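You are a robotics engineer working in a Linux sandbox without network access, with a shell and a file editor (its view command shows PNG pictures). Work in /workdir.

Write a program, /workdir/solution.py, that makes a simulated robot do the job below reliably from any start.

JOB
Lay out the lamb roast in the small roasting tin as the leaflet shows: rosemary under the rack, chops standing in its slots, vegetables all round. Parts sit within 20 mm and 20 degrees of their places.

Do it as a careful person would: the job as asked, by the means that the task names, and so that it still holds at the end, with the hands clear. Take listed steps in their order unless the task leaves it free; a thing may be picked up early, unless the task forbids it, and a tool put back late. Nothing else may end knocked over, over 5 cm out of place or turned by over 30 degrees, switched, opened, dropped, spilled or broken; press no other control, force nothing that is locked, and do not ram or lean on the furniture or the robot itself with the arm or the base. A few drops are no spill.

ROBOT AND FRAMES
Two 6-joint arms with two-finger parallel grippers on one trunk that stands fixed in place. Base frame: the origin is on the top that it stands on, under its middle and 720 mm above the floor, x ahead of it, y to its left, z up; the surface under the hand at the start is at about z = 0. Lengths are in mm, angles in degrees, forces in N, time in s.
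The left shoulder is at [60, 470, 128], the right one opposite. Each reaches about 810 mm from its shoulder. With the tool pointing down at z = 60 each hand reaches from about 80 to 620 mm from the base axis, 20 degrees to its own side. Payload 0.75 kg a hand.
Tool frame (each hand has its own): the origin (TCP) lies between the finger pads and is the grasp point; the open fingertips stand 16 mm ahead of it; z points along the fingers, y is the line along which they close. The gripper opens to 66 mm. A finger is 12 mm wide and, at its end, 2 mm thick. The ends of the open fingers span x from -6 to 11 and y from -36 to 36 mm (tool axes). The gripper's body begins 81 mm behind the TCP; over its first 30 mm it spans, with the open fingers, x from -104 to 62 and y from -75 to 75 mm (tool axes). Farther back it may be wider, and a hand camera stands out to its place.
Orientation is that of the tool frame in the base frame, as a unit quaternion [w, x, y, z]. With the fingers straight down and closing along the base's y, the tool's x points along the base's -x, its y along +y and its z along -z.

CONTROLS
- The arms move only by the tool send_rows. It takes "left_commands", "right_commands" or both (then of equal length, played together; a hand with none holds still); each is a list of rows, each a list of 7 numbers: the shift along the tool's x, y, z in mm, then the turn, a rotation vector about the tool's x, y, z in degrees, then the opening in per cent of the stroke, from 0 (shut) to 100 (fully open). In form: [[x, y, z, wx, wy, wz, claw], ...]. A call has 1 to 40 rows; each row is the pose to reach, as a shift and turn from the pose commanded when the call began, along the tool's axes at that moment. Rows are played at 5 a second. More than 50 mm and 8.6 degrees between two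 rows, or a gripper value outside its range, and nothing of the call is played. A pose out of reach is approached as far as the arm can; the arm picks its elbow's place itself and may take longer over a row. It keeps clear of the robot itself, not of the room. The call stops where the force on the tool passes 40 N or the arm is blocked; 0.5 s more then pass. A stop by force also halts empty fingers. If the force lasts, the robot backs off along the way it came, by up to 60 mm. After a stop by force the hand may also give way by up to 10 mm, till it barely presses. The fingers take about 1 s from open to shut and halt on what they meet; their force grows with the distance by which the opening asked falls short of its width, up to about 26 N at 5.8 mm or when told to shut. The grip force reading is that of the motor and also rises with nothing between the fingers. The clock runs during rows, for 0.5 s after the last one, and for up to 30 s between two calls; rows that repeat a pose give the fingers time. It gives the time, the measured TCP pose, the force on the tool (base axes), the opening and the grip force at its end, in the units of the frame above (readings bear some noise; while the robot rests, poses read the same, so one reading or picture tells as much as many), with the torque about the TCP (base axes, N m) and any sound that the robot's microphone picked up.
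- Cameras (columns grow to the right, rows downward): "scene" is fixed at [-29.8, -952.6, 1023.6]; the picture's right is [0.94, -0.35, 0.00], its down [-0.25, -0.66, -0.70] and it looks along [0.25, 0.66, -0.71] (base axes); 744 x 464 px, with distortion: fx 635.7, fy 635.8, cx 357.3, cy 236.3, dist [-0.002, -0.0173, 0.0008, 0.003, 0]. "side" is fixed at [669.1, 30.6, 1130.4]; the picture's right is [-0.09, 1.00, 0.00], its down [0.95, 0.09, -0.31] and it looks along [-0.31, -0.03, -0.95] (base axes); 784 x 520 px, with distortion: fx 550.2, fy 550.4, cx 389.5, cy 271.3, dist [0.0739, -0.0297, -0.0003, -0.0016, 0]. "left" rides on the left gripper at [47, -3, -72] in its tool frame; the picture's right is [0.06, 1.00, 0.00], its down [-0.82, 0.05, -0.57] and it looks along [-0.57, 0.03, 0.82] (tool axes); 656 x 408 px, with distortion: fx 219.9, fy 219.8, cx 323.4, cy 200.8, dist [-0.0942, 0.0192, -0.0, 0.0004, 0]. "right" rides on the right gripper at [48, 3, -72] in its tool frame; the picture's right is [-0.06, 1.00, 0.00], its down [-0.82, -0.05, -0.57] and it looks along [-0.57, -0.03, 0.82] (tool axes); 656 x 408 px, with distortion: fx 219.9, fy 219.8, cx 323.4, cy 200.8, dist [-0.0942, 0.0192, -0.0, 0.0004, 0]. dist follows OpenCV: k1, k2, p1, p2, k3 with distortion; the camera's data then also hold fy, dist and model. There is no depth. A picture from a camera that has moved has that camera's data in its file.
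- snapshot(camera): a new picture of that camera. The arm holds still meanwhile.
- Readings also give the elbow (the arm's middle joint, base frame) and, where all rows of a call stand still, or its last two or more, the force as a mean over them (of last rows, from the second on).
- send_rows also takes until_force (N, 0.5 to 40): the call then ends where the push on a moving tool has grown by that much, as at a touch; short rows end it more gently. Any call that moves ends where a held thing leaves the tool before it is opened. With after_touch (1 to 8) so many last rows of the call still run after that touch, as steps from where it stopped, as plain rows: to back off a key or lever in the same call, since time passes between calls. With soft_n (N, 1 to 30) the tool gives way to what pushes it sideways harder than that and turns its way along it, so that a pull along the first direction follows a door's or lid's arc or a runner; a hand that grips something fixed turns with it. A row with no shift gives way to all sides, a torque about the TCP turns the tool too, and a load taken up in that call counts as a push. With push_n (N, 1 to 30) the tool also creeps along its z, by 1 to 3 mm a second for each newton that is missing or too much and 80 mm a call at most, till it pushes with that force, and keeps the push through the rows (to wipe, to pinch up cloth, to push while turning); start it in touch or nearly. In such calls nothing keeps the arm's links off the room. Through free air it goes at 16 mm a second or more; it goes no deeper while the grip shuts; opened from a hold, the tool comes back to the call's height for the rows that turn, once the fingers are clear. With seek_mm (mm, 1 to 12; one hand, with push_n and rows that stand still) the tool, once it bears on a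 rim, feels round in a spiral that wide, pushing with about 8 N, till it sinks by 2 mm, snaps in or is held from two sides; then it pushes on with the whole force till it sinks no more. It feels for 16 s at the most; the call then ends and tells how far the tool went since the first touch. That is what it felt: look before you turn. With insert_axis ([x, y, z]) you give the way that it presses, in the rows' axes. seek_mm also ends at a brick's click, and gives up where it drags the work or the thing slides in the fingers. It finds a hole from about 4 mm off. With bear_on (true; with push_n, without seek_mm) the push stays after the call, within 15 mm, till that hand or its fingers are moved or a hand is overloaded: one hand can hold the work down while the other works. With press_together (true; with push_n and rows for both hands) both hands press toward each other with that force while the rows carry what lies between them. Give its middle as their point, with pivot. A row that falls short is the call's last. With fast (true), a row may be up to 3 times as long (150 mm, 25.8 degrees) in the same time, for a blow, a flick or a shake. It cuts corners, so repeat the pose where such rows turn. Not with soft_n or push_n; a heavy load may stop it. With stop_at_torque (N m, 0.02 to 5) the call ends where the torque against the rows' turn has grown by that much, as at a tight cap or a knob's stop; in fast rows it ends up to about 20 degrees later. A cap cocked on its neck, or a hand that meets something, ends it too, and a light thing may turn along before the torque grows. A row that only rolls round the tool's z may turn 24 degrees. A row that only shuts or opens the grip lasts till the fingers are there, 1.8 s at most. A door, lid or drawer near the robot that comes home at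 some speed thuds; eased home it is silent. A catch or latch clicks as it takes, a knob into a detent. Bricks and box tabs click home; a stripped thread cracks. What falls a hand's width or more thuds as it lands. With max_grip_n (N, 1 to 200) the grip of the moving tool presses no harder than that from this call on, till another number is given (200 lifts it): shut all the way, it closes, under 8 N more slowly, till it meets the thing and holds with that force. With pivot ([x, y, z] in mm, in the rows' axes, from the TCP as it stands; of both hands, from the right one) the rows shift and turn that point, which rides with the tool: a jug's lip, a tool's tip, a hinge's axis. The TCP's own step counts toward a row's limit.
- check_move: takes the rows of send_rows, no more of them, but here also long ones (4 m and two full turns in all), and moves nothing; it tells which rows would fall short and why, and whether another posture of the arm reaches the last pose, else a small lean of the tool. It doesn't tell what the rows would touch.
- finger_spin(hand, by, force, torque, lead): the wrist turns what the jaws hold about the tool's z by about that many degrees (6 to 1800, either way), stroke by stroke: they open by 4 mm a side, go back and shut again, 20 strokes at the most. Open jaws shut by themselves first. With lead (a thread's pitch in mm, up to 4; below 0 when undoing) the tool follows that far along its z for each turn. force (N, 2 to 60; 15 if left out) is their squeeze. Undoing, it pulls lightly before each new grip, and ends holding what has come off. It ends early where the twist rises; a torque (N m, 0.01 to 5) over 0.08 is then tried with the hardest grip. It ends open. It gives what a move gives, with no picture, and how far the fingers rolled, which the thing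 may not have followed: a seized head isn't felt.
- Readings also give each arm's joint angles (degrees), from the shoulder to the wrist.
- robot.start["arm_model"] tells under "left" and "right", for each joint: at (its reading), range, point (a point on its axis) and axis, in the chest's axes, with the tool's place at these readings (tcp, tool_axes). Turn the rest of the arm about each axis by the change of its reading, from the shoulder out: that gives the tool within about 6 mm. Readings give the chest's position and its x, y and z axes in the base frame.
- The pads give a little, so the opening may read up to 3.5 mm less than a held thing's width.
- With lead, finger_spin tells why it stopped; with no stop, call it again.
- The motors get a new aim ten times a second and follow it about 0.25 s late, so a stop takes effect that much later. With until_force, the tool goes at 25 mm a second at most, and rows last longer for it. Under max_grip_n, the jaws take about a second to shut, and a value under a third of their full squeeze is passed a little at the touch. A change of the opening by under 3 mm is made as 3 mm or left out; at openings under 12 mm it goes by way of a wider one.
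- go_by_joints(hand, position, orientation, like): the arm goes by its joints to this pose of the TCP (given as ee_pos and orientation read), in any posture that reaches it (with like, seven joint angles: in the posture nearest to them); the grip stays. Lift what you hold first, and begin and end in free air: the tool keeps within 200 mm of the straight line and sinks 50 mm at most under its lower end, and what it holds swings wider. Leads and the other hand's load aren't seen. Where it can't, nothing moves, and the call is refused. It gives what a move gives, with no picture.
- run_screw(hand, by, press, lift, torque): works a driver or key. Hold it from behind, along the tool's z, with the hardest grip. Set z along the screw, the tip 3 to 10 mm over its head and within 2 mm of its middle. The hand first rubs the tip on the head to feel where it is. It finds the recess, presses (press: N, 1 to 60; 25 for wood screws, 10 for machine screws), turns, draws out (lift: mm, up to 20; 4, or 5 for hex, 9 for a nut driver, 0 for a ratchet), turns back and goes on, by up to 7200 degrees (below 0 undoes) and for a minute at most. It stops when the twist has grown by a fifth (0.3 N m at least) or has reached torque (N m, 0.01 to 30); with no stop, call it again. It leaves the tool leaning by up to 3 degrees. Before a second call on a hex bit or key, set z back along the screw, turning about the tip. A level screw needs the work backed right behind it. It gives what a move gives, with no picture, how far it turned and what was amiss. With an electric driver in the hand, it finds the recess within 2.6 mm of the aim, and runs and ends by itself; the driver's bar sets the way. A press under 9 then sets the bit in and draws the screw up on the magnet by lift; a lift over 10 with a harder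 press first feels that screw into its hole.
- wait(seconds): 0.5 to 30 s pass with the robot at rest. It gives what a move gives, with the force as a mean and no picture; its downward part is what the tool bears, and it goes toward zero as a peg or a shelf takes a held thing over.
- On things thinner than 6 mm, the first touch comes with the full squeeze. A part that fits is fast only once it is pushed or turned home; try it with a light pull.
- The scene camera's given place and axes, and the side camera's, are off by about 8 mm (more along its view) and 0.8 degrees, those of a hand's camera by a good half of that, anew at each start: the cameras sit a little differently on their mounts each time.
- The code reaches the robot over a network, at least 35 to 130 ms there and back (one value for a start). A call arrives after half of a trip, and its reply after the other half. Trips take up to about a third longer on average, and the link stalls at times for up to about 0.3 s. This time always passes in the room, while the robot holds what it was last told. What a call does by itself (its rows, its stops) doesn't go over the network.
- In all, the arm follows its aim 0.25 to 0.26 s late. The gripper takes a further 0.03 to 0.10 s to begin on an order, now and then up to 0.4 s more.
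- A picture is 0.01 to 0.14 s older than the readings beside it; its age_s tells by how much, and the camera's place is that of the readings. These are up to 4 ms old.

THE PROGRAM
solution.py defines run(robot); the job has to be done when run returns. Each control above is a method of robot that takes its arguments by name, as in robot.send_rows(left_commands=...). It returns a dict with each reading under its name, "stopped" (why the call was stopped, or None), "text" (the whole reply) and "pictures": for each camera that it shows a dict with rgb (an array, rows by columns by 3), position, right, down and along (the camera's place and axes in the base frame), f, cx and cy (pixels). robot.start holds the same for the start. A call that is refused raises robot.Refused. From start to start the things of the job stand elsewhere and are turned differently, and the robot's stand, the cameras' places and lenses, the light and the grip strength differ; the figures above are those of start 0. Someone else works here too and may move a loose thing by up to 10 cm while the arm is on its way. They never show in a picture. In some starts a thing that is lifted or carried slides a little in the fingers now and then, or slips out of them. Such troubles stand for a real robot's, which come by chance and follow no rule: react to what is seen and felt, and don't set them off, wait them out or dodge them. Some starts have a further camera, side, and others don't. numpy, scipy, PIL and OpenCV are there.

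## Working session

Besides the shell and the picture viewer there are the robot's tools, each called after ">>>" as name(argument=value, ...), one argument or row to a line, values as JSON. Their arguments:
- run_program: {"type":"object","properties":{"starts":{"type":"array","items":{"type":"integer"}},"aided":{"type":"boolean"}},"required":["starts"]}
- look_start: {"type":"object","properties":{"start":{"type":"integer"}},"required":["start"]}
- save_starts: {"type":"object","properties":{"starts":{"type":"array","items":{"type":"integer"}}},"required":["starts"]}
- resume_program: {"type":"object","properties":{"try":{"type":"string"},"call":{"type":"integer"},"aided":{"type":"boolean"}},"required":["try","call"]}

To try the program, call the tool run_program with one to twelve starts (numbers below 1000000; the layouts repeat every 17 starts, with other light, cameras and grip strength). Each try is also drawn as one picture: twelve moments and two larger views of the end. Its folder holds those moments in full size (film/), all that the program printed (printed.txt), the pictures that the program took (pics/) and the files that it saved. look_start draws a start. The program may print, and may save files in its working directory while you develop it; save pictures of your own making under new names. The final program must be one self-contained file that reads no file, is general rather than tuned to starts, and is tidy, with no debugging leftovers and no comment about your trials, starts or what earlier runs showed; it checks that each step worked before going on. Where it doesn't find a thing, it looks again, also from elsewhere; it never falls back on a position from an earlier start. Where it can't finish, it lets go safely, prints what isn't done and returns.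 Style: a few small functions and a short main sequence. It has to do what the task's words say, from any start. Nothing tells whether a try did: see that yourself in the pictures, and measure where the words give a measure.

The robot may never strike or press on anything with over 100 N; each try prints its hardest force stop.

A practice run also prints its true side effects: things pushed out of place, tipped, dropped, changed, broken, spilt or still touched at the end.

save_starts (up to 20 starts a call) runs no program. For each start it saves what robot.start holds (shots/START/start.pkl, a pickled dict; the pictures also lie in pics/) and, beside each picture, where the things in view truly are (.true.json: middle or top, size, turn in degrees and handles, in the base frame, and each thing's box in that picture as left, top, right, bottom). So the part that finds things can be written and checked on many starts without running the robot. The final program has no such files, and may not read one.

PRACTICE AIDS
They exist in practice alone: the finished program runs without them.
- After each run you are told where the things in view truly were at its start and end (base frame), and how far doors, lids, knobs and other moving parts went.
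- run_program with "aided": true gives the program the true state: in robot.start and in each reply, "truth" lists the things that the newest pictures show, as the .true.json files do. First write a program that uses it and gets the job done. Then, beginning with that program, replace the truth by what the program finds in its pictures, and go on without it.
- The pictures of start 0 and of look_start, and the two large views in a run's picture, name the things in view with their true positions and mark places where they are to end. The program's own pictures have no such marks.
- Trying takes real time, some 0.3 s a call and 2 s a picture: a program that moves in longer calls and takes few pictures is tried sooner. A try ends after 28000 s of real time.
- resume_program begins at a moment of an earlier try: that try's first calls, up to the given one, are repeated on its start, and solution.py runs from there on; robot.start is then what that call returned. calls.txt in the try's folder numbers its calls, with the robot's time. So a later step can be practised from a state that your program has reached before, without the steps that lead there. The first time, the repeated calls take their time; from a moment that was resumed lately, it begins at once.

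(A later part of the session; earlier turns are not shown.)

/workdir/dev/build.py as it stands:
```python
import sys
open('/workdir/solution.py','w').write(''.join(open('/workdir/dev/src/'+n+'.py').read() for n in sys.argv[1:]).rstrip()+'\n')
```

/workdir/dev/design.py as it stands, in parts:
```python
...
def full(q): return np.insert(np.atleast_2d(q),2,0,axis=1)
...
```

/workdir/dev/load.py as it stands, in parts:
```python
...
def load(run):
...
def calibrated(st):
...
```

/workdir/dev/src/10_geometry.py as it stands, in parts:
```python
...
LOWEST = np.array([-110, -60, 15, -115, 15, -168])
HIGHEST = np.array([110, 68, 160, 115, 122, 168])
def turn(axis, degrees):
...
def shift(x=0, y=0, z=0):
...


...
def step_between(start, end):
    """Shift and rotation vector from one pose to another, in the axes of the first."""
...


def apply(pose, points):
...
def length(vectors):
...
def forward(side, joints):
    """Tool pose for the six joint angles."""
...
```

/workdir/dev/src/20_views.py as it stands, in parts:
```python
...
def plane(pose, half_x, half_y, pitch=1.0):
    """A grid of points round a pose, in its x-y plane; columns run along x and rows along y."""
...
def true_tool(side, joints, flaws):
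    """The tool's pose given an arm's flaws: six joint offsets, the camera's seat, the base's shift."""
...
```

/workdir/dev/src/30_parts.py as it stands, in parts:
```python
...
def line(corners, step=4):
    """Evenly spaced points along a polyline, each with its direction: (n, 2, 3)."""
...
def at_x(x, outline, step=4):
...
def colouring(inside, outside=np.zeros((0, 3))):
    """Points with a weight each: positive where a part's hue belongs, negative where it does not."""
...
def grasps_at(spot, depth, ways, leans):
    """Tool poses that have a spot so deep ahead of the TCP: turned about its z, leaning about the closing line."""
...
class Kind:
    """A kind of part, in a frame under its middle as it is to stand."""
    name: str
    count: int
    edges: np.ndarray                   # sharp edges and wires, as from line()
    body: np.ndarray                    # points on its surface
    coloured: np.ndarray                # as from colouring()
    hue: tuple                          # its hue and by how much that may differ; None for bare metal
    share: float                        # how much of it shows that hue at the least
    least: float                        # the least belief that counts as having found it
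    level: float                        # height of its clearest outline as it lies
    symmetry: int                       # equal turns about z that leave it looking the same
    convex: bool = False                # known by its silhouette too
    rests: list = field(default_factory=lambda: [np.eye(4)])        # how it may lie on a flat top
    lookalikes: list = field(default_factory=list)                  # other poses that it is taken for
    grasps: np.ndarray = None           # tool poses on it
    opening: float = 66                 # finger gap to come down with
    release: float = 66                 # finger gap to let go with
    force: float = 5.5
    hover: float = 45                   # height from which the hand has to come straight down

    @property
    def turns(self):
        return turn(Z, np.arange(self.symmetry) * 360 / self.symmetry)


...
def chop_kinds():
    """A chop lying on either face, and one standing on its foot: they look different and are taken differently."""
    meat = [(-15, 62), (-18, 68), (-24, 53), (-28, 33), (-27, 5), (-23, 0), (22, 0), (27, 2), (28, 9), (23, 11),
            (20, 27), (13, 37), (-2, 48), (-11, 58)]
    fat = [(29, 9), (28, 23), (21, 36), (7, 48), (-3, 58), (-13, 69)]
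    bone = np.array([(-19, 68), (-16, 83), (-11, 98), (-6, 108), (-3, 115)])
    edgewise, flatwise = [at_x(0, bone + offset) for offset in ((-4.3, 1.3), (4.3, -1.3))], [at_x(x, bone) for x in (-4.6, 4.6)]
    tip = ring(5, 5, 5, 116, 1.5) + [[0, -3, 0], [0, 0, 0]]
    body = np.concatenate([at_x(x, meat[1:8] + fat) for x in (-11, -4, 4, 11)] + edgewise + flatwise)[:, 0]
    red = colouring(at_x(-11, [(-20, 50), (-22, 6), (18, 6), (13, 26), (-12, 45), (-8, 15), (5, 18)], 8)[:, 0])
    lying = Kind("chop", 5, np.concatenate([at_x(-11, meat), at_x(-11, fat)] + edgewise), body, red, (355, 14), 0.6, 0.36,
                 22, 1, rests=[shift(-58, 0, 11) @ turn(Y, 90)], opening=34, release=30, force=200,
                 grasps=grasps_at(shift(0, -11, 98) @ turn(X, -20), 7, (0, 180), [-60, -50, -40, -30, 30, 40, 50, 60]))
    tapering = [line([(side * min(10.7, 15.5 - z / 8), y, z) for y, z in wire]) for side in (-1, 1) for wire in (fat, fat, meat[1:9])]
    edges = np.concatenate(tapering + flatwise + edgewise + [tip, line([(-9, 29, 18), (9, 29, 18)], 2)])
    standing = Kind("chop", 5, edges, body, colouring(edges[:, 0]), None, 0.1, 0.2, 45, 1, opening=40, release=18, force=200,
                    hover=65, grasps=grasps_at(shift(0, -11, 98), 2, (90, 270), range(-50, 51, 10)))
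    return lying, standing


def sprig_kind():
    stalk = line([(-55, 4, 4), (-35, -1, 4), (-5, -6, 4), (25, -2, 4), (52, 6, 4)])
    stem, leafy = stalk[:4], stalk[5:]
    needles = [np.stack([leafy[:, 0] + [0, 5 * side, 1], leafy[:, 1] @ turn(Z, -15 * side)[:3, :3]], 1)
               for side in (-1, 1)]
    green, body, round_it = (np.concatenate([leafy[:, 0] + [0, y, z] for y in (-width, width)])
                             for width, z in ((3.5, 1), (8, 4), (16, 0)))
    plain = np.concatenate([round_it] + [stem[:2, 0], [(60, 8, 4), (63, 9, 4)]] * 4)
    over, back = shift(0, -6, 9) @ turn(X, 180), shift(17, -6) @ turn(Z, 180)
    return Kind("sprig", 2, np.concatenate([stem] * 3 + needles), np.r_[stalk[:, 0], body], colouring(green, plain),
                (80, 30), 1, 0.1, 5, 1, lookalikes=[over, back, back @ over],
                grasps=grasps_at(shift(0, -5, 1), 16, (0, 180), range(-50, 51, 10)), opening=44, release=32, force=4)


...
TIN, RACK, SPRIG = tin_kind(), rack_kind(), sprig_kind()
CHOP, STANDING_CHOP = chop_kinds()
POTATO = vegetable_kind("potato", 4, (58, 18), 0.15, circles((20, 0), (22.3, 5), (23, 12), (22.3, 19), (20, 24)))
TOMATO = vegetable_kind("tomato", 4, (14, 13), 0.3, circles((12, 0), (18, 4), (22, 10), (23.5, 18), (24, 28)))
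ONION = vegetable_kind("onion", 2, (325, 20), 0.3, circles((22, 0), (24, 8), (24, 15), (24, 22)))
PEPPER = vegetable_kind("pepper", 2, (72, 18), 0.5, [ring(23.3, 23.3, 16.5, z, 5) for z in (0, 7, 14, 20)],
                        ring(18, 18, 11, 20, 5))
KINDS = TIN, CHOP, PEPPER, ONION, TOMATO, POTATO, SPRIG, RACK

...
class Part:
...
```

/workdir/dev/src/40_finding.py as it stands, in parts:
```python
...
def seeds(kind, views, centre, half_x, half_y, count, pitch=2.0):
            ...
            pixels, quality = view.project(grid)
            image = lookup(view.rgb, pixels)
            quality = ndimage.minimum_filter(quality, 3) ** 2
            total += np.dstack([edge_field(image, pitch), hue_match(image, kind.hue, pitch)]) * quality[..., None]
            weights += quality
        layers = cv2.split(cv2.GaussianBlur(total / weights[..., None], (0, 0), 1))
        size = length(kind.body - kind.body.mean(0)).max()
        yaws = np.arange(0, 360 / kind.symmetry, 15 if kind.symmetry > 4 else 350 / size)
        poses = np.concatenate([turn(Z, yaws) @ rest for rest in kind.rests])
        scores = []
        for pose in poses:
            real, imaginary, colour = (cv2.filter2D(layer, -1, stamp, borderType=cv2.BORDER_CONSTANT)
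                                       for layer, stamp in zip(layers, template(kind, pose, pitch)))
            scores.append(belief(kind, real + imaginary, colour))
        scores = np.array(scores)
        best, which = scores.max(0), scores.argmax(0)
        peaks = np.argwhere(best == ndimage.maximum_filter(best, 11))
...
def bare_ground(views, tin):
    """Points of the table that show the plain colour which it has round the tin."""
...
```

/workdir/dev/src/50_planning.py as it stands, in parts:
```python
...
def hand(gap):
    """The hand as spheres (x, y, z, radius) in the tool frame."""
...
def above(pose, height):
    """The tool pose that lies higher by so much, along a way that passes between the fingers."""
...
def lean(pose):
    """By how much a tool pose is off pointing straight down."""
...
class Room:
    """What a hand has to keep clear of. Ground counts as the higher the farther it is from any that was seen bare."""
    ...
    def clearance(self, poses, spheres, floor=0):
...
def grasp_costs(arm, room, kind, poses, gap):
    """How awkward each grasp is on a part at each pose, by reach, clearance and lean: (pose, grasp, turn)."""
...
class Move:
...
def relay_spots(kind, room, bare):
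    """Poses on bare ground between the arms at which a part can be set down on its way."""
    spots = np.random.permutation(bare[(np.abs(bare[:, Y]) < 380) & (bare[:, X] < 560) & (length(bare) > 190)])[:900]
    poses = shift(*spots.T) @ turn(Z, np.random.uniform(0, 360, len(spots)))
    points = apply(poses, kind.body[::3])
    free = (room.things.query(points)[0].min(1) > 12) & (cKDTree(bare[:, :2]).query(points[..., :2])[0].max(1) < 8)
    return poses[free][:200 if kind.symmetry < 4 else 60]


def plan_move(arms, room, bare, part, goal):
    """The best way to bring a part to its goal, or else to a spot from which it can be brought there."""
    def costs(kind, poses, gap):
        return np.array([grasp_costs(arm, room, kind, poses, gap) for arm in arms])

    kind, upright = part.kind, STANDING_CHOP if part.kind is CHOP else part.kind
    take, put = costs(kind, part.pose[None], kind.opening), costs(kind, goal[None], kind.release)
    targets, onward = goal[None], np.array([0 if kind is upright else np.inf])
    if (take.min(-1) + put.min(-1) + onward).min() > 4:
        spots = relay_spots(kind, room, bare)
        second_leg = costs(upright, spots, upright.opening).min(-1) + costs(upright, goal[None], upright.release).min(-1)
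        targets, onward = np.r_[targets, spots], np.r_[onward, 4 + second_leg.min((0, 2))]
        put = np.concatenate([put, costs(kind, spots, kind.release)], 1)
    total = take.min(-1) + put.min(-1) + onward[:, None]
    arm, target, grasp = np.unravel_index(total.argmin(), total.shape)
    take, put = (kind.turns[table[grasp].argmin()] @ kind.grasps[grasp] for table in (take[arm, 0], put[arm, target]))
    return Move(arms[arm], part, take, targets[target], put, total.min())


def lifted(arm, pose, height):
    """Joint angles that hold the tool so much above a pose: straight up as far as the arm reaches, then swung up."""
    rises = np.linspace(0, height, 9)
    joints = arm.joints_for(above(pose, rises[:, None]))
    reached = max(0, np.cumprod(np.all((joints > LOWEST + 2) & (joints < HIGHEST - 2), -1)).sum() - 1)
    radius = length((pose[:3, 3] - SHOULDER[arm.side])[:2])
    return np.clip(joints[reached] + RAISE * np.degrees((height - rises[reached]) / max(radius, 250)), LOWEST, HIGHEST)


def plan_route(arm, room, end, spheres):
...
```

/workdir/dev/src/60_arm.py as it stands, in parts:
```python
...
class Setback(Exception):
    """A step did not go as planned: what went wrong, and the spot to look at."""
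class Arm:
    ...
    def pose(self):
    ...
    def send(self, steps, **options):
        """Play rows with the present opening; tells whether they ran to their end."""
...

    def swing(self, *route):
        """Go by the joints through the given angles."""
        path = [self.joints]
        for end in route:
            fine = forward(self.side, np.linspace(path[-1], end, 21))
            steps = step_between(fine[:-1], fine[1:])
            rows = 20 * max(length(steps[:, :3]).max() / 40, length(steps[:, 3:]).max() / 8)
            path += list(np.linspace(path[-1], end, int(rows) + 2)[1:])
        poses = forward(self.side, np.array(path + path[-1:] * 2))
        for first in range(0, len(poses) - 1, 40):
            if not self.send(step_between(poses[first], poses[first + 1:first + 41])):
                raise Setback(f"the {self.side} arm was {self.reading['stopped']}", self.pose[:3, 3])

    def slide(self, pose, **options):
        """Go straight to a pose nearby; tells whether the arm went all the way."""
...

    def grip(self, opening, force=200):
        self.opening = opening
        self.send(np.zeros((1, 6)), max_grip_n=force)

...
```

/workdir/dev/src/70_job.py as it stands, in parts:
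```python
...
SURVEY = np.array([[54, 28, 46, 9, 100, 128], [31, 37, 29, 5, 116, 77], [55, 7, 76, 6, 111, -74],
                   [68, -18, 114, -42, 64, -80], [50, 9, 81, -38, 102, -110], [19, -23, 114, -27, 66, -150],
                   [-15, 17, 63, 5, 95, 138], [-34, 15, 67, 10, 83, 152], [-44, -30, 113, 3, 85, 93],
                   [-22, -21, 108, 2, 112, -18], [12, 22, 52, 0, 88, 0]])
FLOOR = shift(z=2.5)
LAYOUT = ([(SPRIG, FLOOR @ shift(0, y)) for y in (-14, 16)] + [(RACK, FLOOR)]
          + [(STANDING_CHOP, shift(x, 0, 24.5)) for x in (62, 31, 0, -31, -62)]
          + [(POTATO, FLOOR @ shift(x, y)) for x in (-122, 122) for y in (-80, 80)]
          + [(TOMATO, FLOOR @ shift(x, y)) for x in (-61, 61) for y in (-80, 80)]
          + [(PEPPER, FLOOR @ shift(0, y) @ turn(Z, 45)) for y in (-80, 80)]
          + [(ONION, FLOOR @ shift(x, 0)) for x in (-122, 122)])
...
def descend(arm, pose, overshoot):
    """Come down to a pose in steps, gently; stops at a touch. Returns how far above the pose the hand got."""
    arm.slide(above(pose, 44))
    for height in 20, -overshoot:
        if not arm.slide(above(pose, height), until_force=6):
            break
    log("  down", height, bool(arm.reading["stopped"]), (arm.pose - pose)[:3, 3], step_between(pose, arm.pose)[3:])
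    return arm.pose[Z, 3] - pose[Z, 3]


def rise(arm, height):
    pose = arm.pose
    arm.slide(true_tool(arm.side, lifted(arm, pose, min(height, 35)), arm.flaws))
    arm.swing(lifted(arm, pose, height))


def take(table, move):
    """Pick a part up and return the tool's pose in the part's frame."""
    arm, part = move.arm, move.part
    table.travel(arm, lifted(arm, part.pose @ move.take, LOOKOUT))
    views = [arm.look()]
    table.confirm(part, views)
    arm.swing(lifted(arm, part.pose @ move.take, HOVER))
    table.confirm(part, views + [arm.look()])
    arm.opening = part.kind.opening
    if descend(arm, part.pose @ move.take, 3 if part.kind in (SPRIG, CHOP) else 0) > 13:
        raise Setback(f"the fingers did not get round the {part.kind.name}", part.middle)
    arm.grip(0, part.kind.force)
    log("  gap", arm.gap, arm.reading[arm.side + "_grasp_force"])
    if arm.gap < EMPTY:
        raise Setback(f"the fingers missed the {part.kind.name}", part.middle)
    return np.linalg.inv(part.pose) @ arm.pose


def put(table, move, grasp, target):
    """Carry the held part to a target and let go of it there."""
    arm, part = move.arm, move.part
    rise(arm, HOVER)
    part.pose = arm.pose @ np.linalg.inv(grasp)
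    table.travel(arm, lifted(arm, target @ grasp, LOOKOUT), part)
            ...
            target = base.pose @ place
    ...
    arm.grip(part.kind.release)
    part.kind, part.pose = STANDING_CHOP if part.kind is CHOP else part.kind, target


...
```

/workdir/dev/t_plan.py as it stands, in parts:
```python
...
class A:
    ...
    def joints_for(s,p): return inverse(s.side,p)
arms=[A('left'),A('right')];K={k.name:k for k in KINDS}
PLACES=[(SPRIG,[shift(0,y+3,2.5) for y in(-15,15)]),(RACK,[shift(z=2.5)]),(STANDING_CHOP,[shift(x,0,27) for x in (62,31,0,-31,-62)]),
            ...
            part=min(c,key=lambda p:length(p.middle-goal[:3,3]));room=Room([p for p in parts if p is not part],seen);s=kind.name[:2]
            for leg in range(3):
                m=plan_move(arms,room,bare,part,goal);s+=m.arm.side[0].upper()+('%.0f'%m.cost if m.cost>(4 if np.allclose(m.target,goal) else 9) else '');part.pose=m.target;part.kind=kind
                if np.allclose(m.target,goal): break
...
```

```bash
cd /workdir/dev; python - <<'E'
p='/workdir/dev/src/30_parts.py';s=open(p).read()
s=s.replace("grasps=grasps_at(shift(0, -5, 1), 16, (0, 180), range(-50, 51, 10)), opening=44, release=32, force=4)","""opening=44, release=32, force=4, hover=25,
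                grasps=np.concatenate([grasps_at(shift(x, y, 1) @ turn(Z, way), 16, (0, 180), range(-50, 51, 5))
                                       for x, y, way in ((0, -5, 0), (-20, -3.5, -9), (22, -2.5, 9))]))""")
s=s.replace("    hover: float = 45 ","    hover: float = 35 ")
open(p,'w').write(s)
p='/workdir/dev/src/60_arm.py';s=open(p).read()
a=s.index('    def swing');b=s.index('    def grip')
s=s[:a]+'''    def rows(self, route, stride):
        """Poses to read on the way through joint angles, a stride apart at most, with two more to come to rest."""
        path = [self.joints]
        for end in route:
            fine = forward(self.side, np.linspace(path[-1], end, 21))
            steps = step_between(fine[:-1], fine[1:])
            count = 20 * max(length(steps[:, :3]).max(), 5 * length(steps[:, 3:]).max()) / stride
            path += list(np.linspace(path[-1], end, int(count) + 2)[1:])
        return forward(self.side, np.array(path + path[-1:] * 2))

    def swing(self, *route, stride=40):
        poses = self.rows(route, stride)
        for first in range(0, len(poses) - 1, 40):
            if not self.send(step_between(poses[first], poses[first + 1:first + 41])):
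                raise Setback(f"the {self.side} arm was {self.reading['stopped']}", self.pose[:3, 3])

    def feel(self, joints):
        """Go a short way slowly; tells whether the hand met something."""
        poses = self.rows([joints], 15)
        return not self.send(step_between(poses[0], poses[1:41]), until_force=6)

'''+s[b:]
open(p,'w').write(s)
p='/workdir/dev/src/70_job.py';s=open(p).read()
s=s.replace("arm.slide(above(pose, 44))","arm.swing(lifted(arm, pose, 44), stride=20)").replace("if not arm.slide(above(pose, height), until_force=6):","if arm.feel(lifted(arm, pose, height)):")
s=s.replace('''    pose = arm.pose
    arm.slide(true_tool(arm.side, lifted(arm, pose, min(height, 35)), arm.flaws))
    arm.swing(lifted(arm, pose, height))''','''    arm.swing(*(lifted(arm, arm.pose, share * height) for share in (0.3, 0.6, 1)), stride=20)''')
s=s.replace("[12, 22, 52, 0, 88, 0]","[14, 22, 47, 0, 105, 0]")
open(p,'w').write(s)
E
cat > t.py <<'E'
import sys;sys.argv=['',]
exec(open('t_plan.py').read())
print(forward('left',SURVEY[-1])[:3])
def why(arm,room,kind,pose,gap):
    tools=(pose@kind.turns@kind.grasps[:,None]).reshape(-1,4,4);J=np.stack([arm.joints_for(above(tools,h)) for h in (0,kind.hover)]);sl=np.minimum(J-LOWEST,HIGHEST-J).min(0)
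    H=hand(gap);fl=apply(pose,kind.body)[:,2].min()-5
    cl=np.array([np.min([room.clearance(above(tools,h),H[i:i+1],fl) for h in (0,20)],0) for i in range(len(H))]).T
    c=np.exp((3-sl.min(1))/2)+np.exp((2-cl.min(1))/1.5)
    for i in np.argsort(c)[:3]: print('   ',arm.side,'lean %.0f'%lean(tools[i]),'slack %.1f j%d'%(sl[i].min(),sl[i].argmin()),'clear %.1f'%cl[i].min(),H[cl[i].argmin()])
for st in (15,13,12):
    views,truth,P=calibrated(st);parts=[Part(K[n],p,b) for n,p,b in pickle.load(open(f'parts{st}.pkl','rb'))];tin=parts[0]
    bare=bare_ground(views,tin);seen=np.concatenate([bare,plane(tin.pose,160,120,8).reshape(-1,3)]+[p.points for p in parts])
    if st==13:
        ps=[tin]+[Part(k,tin.pose@pl) for k,pl in LAYOUT[:-2]]
        for pl in LAYOUT[-2:]:
            print(st,(tin.pose@pl[1])[:3,3])
            for a in arms: why(a,Room(ps,seen),ONION,tin.pose@pl[1],57)
    for p in parts:
        if (st,p.kind) in ((15,CHOP),(12,SPRIG)):
            room=Room([o for o in parts if o is not p],seen);print(st,p.middle,[grasp_costs(a,room,p.kind,p.pose[None],p.kind.opening).min().round(1) for a in arms])
            if min(grasp_costs(a,room,p.kind,p.pose[None],p.kind.opening).min() for a in arms)>3:
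                for a in arms: why(a,room,p.kind,p.pose,p.kind.opening)
E
python t.py
```

```text
[[ -0.96   0.24   0.1  515.03]
 [  0.24   0.97  -0.03 356.55]
 [ -0.1    0.    -0.99 292.58]]
15 [228.15 185.95  23.15] [np.float64(0.6), np.float64(0.6)]
15 [335.45 304.29  23.5 ] [np.float64(0.6), np.float64(inf)]
15 [149.81 184.82  22.73] [np.float64(0.6), np.float64(0.6)]
15 [158.36 301.3   23.2 ] [np.float64(inf), np.float64(inf)]
    left lean 50 slack -18.9 j2 clear -40.3 [   0.    0. -140.   48.]
    left lean 50 slack -19.0 j2 clear -40.7 [   0.    0. -210.   48.]
    left lean 30 slack -12.0 j2 clear -41.1 [   0.    0. -175.   48.]
    right lean 50 slack -15.8 j4 clear -40.3 [   0.    0. -140.   48.]
    right lean 50 slack -15.7 j4 clear -40.7 [   0.    0. -210.   48.]
    right lean 30 slack -6.0 j1 clear -41.1 [   0.    0. -175.   48.]
15 [247.93 304.65  22.98] [np.float64(1.6), np.float64(inf)]
13 [232.08  21.34   2.5 ]
    left lean 20 slack 32.5 j0 clear 8.8 [ 0.  29.5 15.   1. ]
    left lean 10 slack 36.1 j1 clear 8.8 [ 0.  29.5 15.   1. ]
    left lean 15 slack 34.5 j0 clear 8.8 [ 0.  29.5 15.   1. ]
    right lean 20 slack 31.5 j0 clear 8.8 [ 0.  29.5 15.   1. ]
    right lean 10 slack 32.3 j1 clear 8.8 [ 0.  29.5 15.   1. ]
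    right lean 15 slack 31.2 j1 clear 8.8 [ 0.  29.5 15.   1. ]
13 [476.    27.36   2.5 ]
    left lean 30 slack 10.0 j1 clear -2.7 [ -7. -36. -10.   6.]
    left lean 30 slack 17.8 j1 clear -2.9 [ 10.   40.5 -25.    8. ]
    left lean 30 slack 9.9 j1 clear -2.9 [ 10.   40.5 -25.    8. ]
    right lean 10 slack -3.7 j2 clear 8.8 [ 0.  29.5 15.   1. ]
    right lean 15 slack -3.7 j2 clear 8.8 [ 0.  29.5 15.   1. ]
    right lean 15 slack -3.7 j2 clear 8.3 [-10.  -40.5 -25.    8. ]
12 [528.    21.63   6.62] [np.float64(inf), np.float64(5.1)]
    left lean 0 slack -3.7 j2 clear 2.0 [ 0. 23. 15.  1.]
    left lean 0 slack -3.7 j2 clear 2.0 [ 0. 23. 15.  1.]
    left lean 0 slack -3.7 j2 clear 2.0 [ 0. 23. 15.  1.]
    right lean 20 slack 2.1 j1 clear 0.2 [ 7. 23. 15.  1.]
    right lean 20 slack 5.8 j1 clear -1.0 [-17. -39. -48.  10.]
    right lean 25 slack 3.4 j1 clear -2.4 [ 17.  39. -48.  10.]
12 [397.5  255.26  19.07] [np.float64(1.0), np.float64(inf)]
```

```bash
cd /workdir/dev; python - <<'E'
p='/workdir/dev/src/30_parts.py';s=open(p).read()
a=s.index('    red = colouring(at_x(-11');b=s.index('def sprig_kind')
s=s[:a]+'''    tapering = [line([(side * min(10.7, 15.5 - z / 8), y, z) for y, z in wire]) for side in (-1, 1) for wire in (fat, fat, meat[1:9])]
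    edges = np.concatenate(tapering + flatwise + edgewise + [tip, line([(-9, 29, 18), (9, 29, 18)], 2)])
    standing = Kind("chop", 5, edges, body, colouring(edges[:, 0]), None, 0.1, 0.25, 45, 1, opening=40, release=18, force=200,
                    hover=65, grasps=grasps_at(shift(0, -11, 98), 2, (90, 270), range(-50, 51, 10)))
    red = [(-20, 50), (-22, 6), (18, 6), (13, 26), (-12, 45), (-8, 15), (5, 18)]
    lying = [Kind("chop", 5, np.concatenate([at_x(11 * up, meat), at_x(11 * up, fat)] + edgewise), body,
                  colouring(at_x(11 * up, red, 8)[:, 0]), (355, 14), 0.6, 0.36, 22, 1, upright=standing,
                  rest=shift(58 * up, 0, 11) @ turn(Y, -90 * up), opening=34, release=30, force=200,
                  grasps=grasps_at(shift(0, -11, 98) @ turn(X, -20), 7, (0, 180), range(-130, 131, 10))) for up in (-1, 1)]
    return standing, *lying


'''+s[b:]
s=s.replace("CHOP, STANDING_CHOP = chop_kinds()","STANDING_CHOP, CHOP, TURNED_CHOP = chop_kinds()").replace("KINDS = TIN, CHOP, PEPPER, ONION, TOMATO, POTATO, SPRIG, RACK","KINDS = TIN, CHOP, TURNED_CHOP, PEPPER, ONION, TOMATO, POTATO, SPRIG, RACK")
s=s.replace("    rests: list = field(default_factory=lambda: [np.eye(4)])        # how it may lie on a flat top\n","    rest: np.ndarray = field(default_factory=shift)                 # how it lies on a flat top\n    upright: object = None              # the kind that it becomes when it is stood up\n")
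open(p,'w').write(s)
p='/workdir/dev/src/40_finding.py';s=open(p).read()
s=s.replace("poses = np.concatenate([turn(Z, yaws) @ rest for rest in kind.rests])","poses = turn(Z, yaws) @ kind.rest")
open(p,'w').write(s)
p='/workdir/dev/src/50_planning.py';s=open(p).read()
s=s.replace("np.random.uniform(0, 360, len(spots)))","np.random.uniform(0, 360, len(spots))) @ kind.rest")
a=s.index('def plan_move');b=s.index('def lifted')
s=s[:a]+'''def plan_move(arms, room, bare, part, goal):
    """The best way to bring a part to its goal, or else to a spot from which it can be brought there."""
    def costs(kind, poses, gap):
        return np.array([grasp_costs(arm, room, kind, poses, gap) for arm in arms])

    def best(targets, onward):
        put = costs(kind, targets, kind.release)
        total = take.min(-1) + put.min(-1) + onward[:, None]
        arm, target, grasp = np.unravel_index(total.argmin(), total.shape)
        ends = [kind.turns[table[grasp].argmin()] @ kind.grasps[grasp] for table in (take[arm, 0], put[arm, target])]
        return Move(arms[arm], part, ends[0], targets[target], ends[1], total.min())

    kind, upright = part.kind, part.kind.upright or part.kind
    take = costs(kind, part.pose[None], kind.opening)
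    leeway = np.array([(0, 0), (5, 0), (-5, 0), (0, 5), (0, -5)][:5 if kind.convex else 1])
    goals = goal @ shift(*leeway.T)
    moves = [] if kind.upright else [best(goals, length(leeway) / 10)]
    if not moves or moves[0].cost > DETOUR:
        spots = relay_spots(upright, room, bare)
        last_leg = costs(upright, goals, upright.release).min((1, 3))[:, None] + costs(upright, spots, upright.opening).min(-1)
        moves.append(best(spots, DETOUR + last_leg.min((0, 2))))
    if kind.upright and moves[0].cost > 4 * DETOUR:
        spots = relay_spots(kind, room, bare)
        moves.append(best(spots, np.full(len(spots), 4 * DETOUR)))
    return min(moves, key=lambda move: move.cost)


'''+s[b:]
s=s.replace("RAISE = ","DETOUR = 4                                  # the cost of setting a part down on its way\nRAISE = ",1)
open(p,'w').write(s)
p='/workdir/dev/src/70_job.py';s=open(p).read()
s=s.replace("3 if part.kind in (SPRIG, CHOP) else 0","3 if part.kind is SPRIG or part.kind.upright else 0")
s=s.replace("    part.kind, part.pose = STANDING_CHOP if part.kind is CHOP else part.kind, target\n","    part.pose = target\n    if part.kind.upright and target[Z, Z] > 0.9:\n        part.kind = part.kind.upright\n")
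open(p,'w').write(s)
p='/workdir/dev/t_plan.py';s=open(p).read()
s=s.replace("K={k.name:k for k in KINDS}","K={k.name:k for k in KINDS[::-1]}").replace("part.kind=kind","part.kind=kind if m.target[2,2]>.9 else part.kind").replace("np.allclose(m.target,goal)","length((m.target-goal)[:3,3])<6").replace("range(3):","range(4):")
open(p,'w').write(s)
E
python t_plan.py 1 7 12 13 15 8; python build.py 10_geometry 20_views 30_parts 40_finding 50_planning 60_arm 70_job debug
```

```text
1 spL5 spL raL chLR chLR chLR chLR chLR poR poR poR poR toR toR toR toR peR peR onR onR 11s
7 spR7 spL5 raLR chRR chRR chLR chLR chLR poR poR poR poR toR toR toR toR peRR peR onR onR 15s
12 spR9 spL raL chLR chLR chLR chLL chLL poR poR poR poR toR toR toR toR peR peR onRL onR 14s
13 spL spL raL chLL chR9L chLL chLL chLL poRL poR - - toRL toR toR toR peRL peR onR12 onR 17s
15 spL spL10L raL chRR chRR chLR chLR chL16LR poR poR poR poR toR toR toR toR peR peR onR onR 9s
8 spL5 spL raL chLR chRR chLR chLR chL10R poR poR poR poR toR toR toR toR peR peR onR onR 10s
```

```bash
cd /workdir; ls dev dev/src runs; wc -l dev/src/*.py solution.py
```

```text
dev:
ba.py
ba2.py
ba3.py
ba4.py
build.py
c1.txt
c2.txt
cache.py
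cal0.pkl
cal1.pkl
cal10.pkl
cal11.pkl
cal12.pkl
cal13.pkl
cal14.pkl
cal15.pkl
cal16.pkl
cal2.pkl
cal3.pkl
cal4.pkl
cal5.pkl
cal6.pkl
cal7.pkl
cal8.pkl
cal9.pkl
cam.py
d1.txt
d2.txt
data.py
design.py
dev
fr.py
fr2.py
free0.pkl
free12.pkl
free9.pkl
hand.py
kin.py
leaf.py
leaf_ims.pkl
load.py
model0.pkl
model12.pkl
model9.pkl
parts0.pkl
parts1.pkl
parts10.pkl
parts11.pkl
parts12.pkl
parts13.pkl
parts14.pkl
parts15.pkl
parts16.pkl
parts2.pkl
parts3.pkl
parts4.pkl
parts5.pkl
parts6.pkl
parts7.pkl
parts8.pkl
parts9.pkl
pics.py
probe_head.py
runs
sheet.py
src
t.py
t_cal.py
t_find.py
t_plan.py
tr.py
tracks.py
tracks0.pkl
tracks12.pkl
tracks9.pkl

dev/src:
10_geometry.py
20_views.py
30_parts.py
40_finding.py
50_planning.py
60_arm.py
70_job.py
cache.py
debug.py
exp1.py
exp2.py
probe_survey.py

runs:
002_start1
003_start0
004_start0
005_start2
006_start0
006_start12
006_start9
007_start9
008_start0
008_start1
008_start10
008_start11
008_start12
008_start13
008_start14
008_start15
008_start16
008_start2
008_start3
008_start4
008_start5
008_start6
008_start7
008_start8
008_start9
009_start26
009_start27
009_start28
009_start29
009_start30
009_start31
009_start32
009_start33
010_start0
011_start0
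012_start0
    85 dev/src/10_geometry.py
   149 dev/src/20_views.py
   157 dev/src/30_parts.py
   180 dev/src/40_finding.py
   135 dev/src/50_planning.py
    72 dev/src/60_arm.py
   276 dev/src/70_job.py
     6 dev/src/cache.py
    32 dev/src/debug.py
    39 dev/src/exp1.py
    26 dev/src/exp2.py
    30 dev/src/probe_survey.py
  1086 solution.py
  2273 total
```

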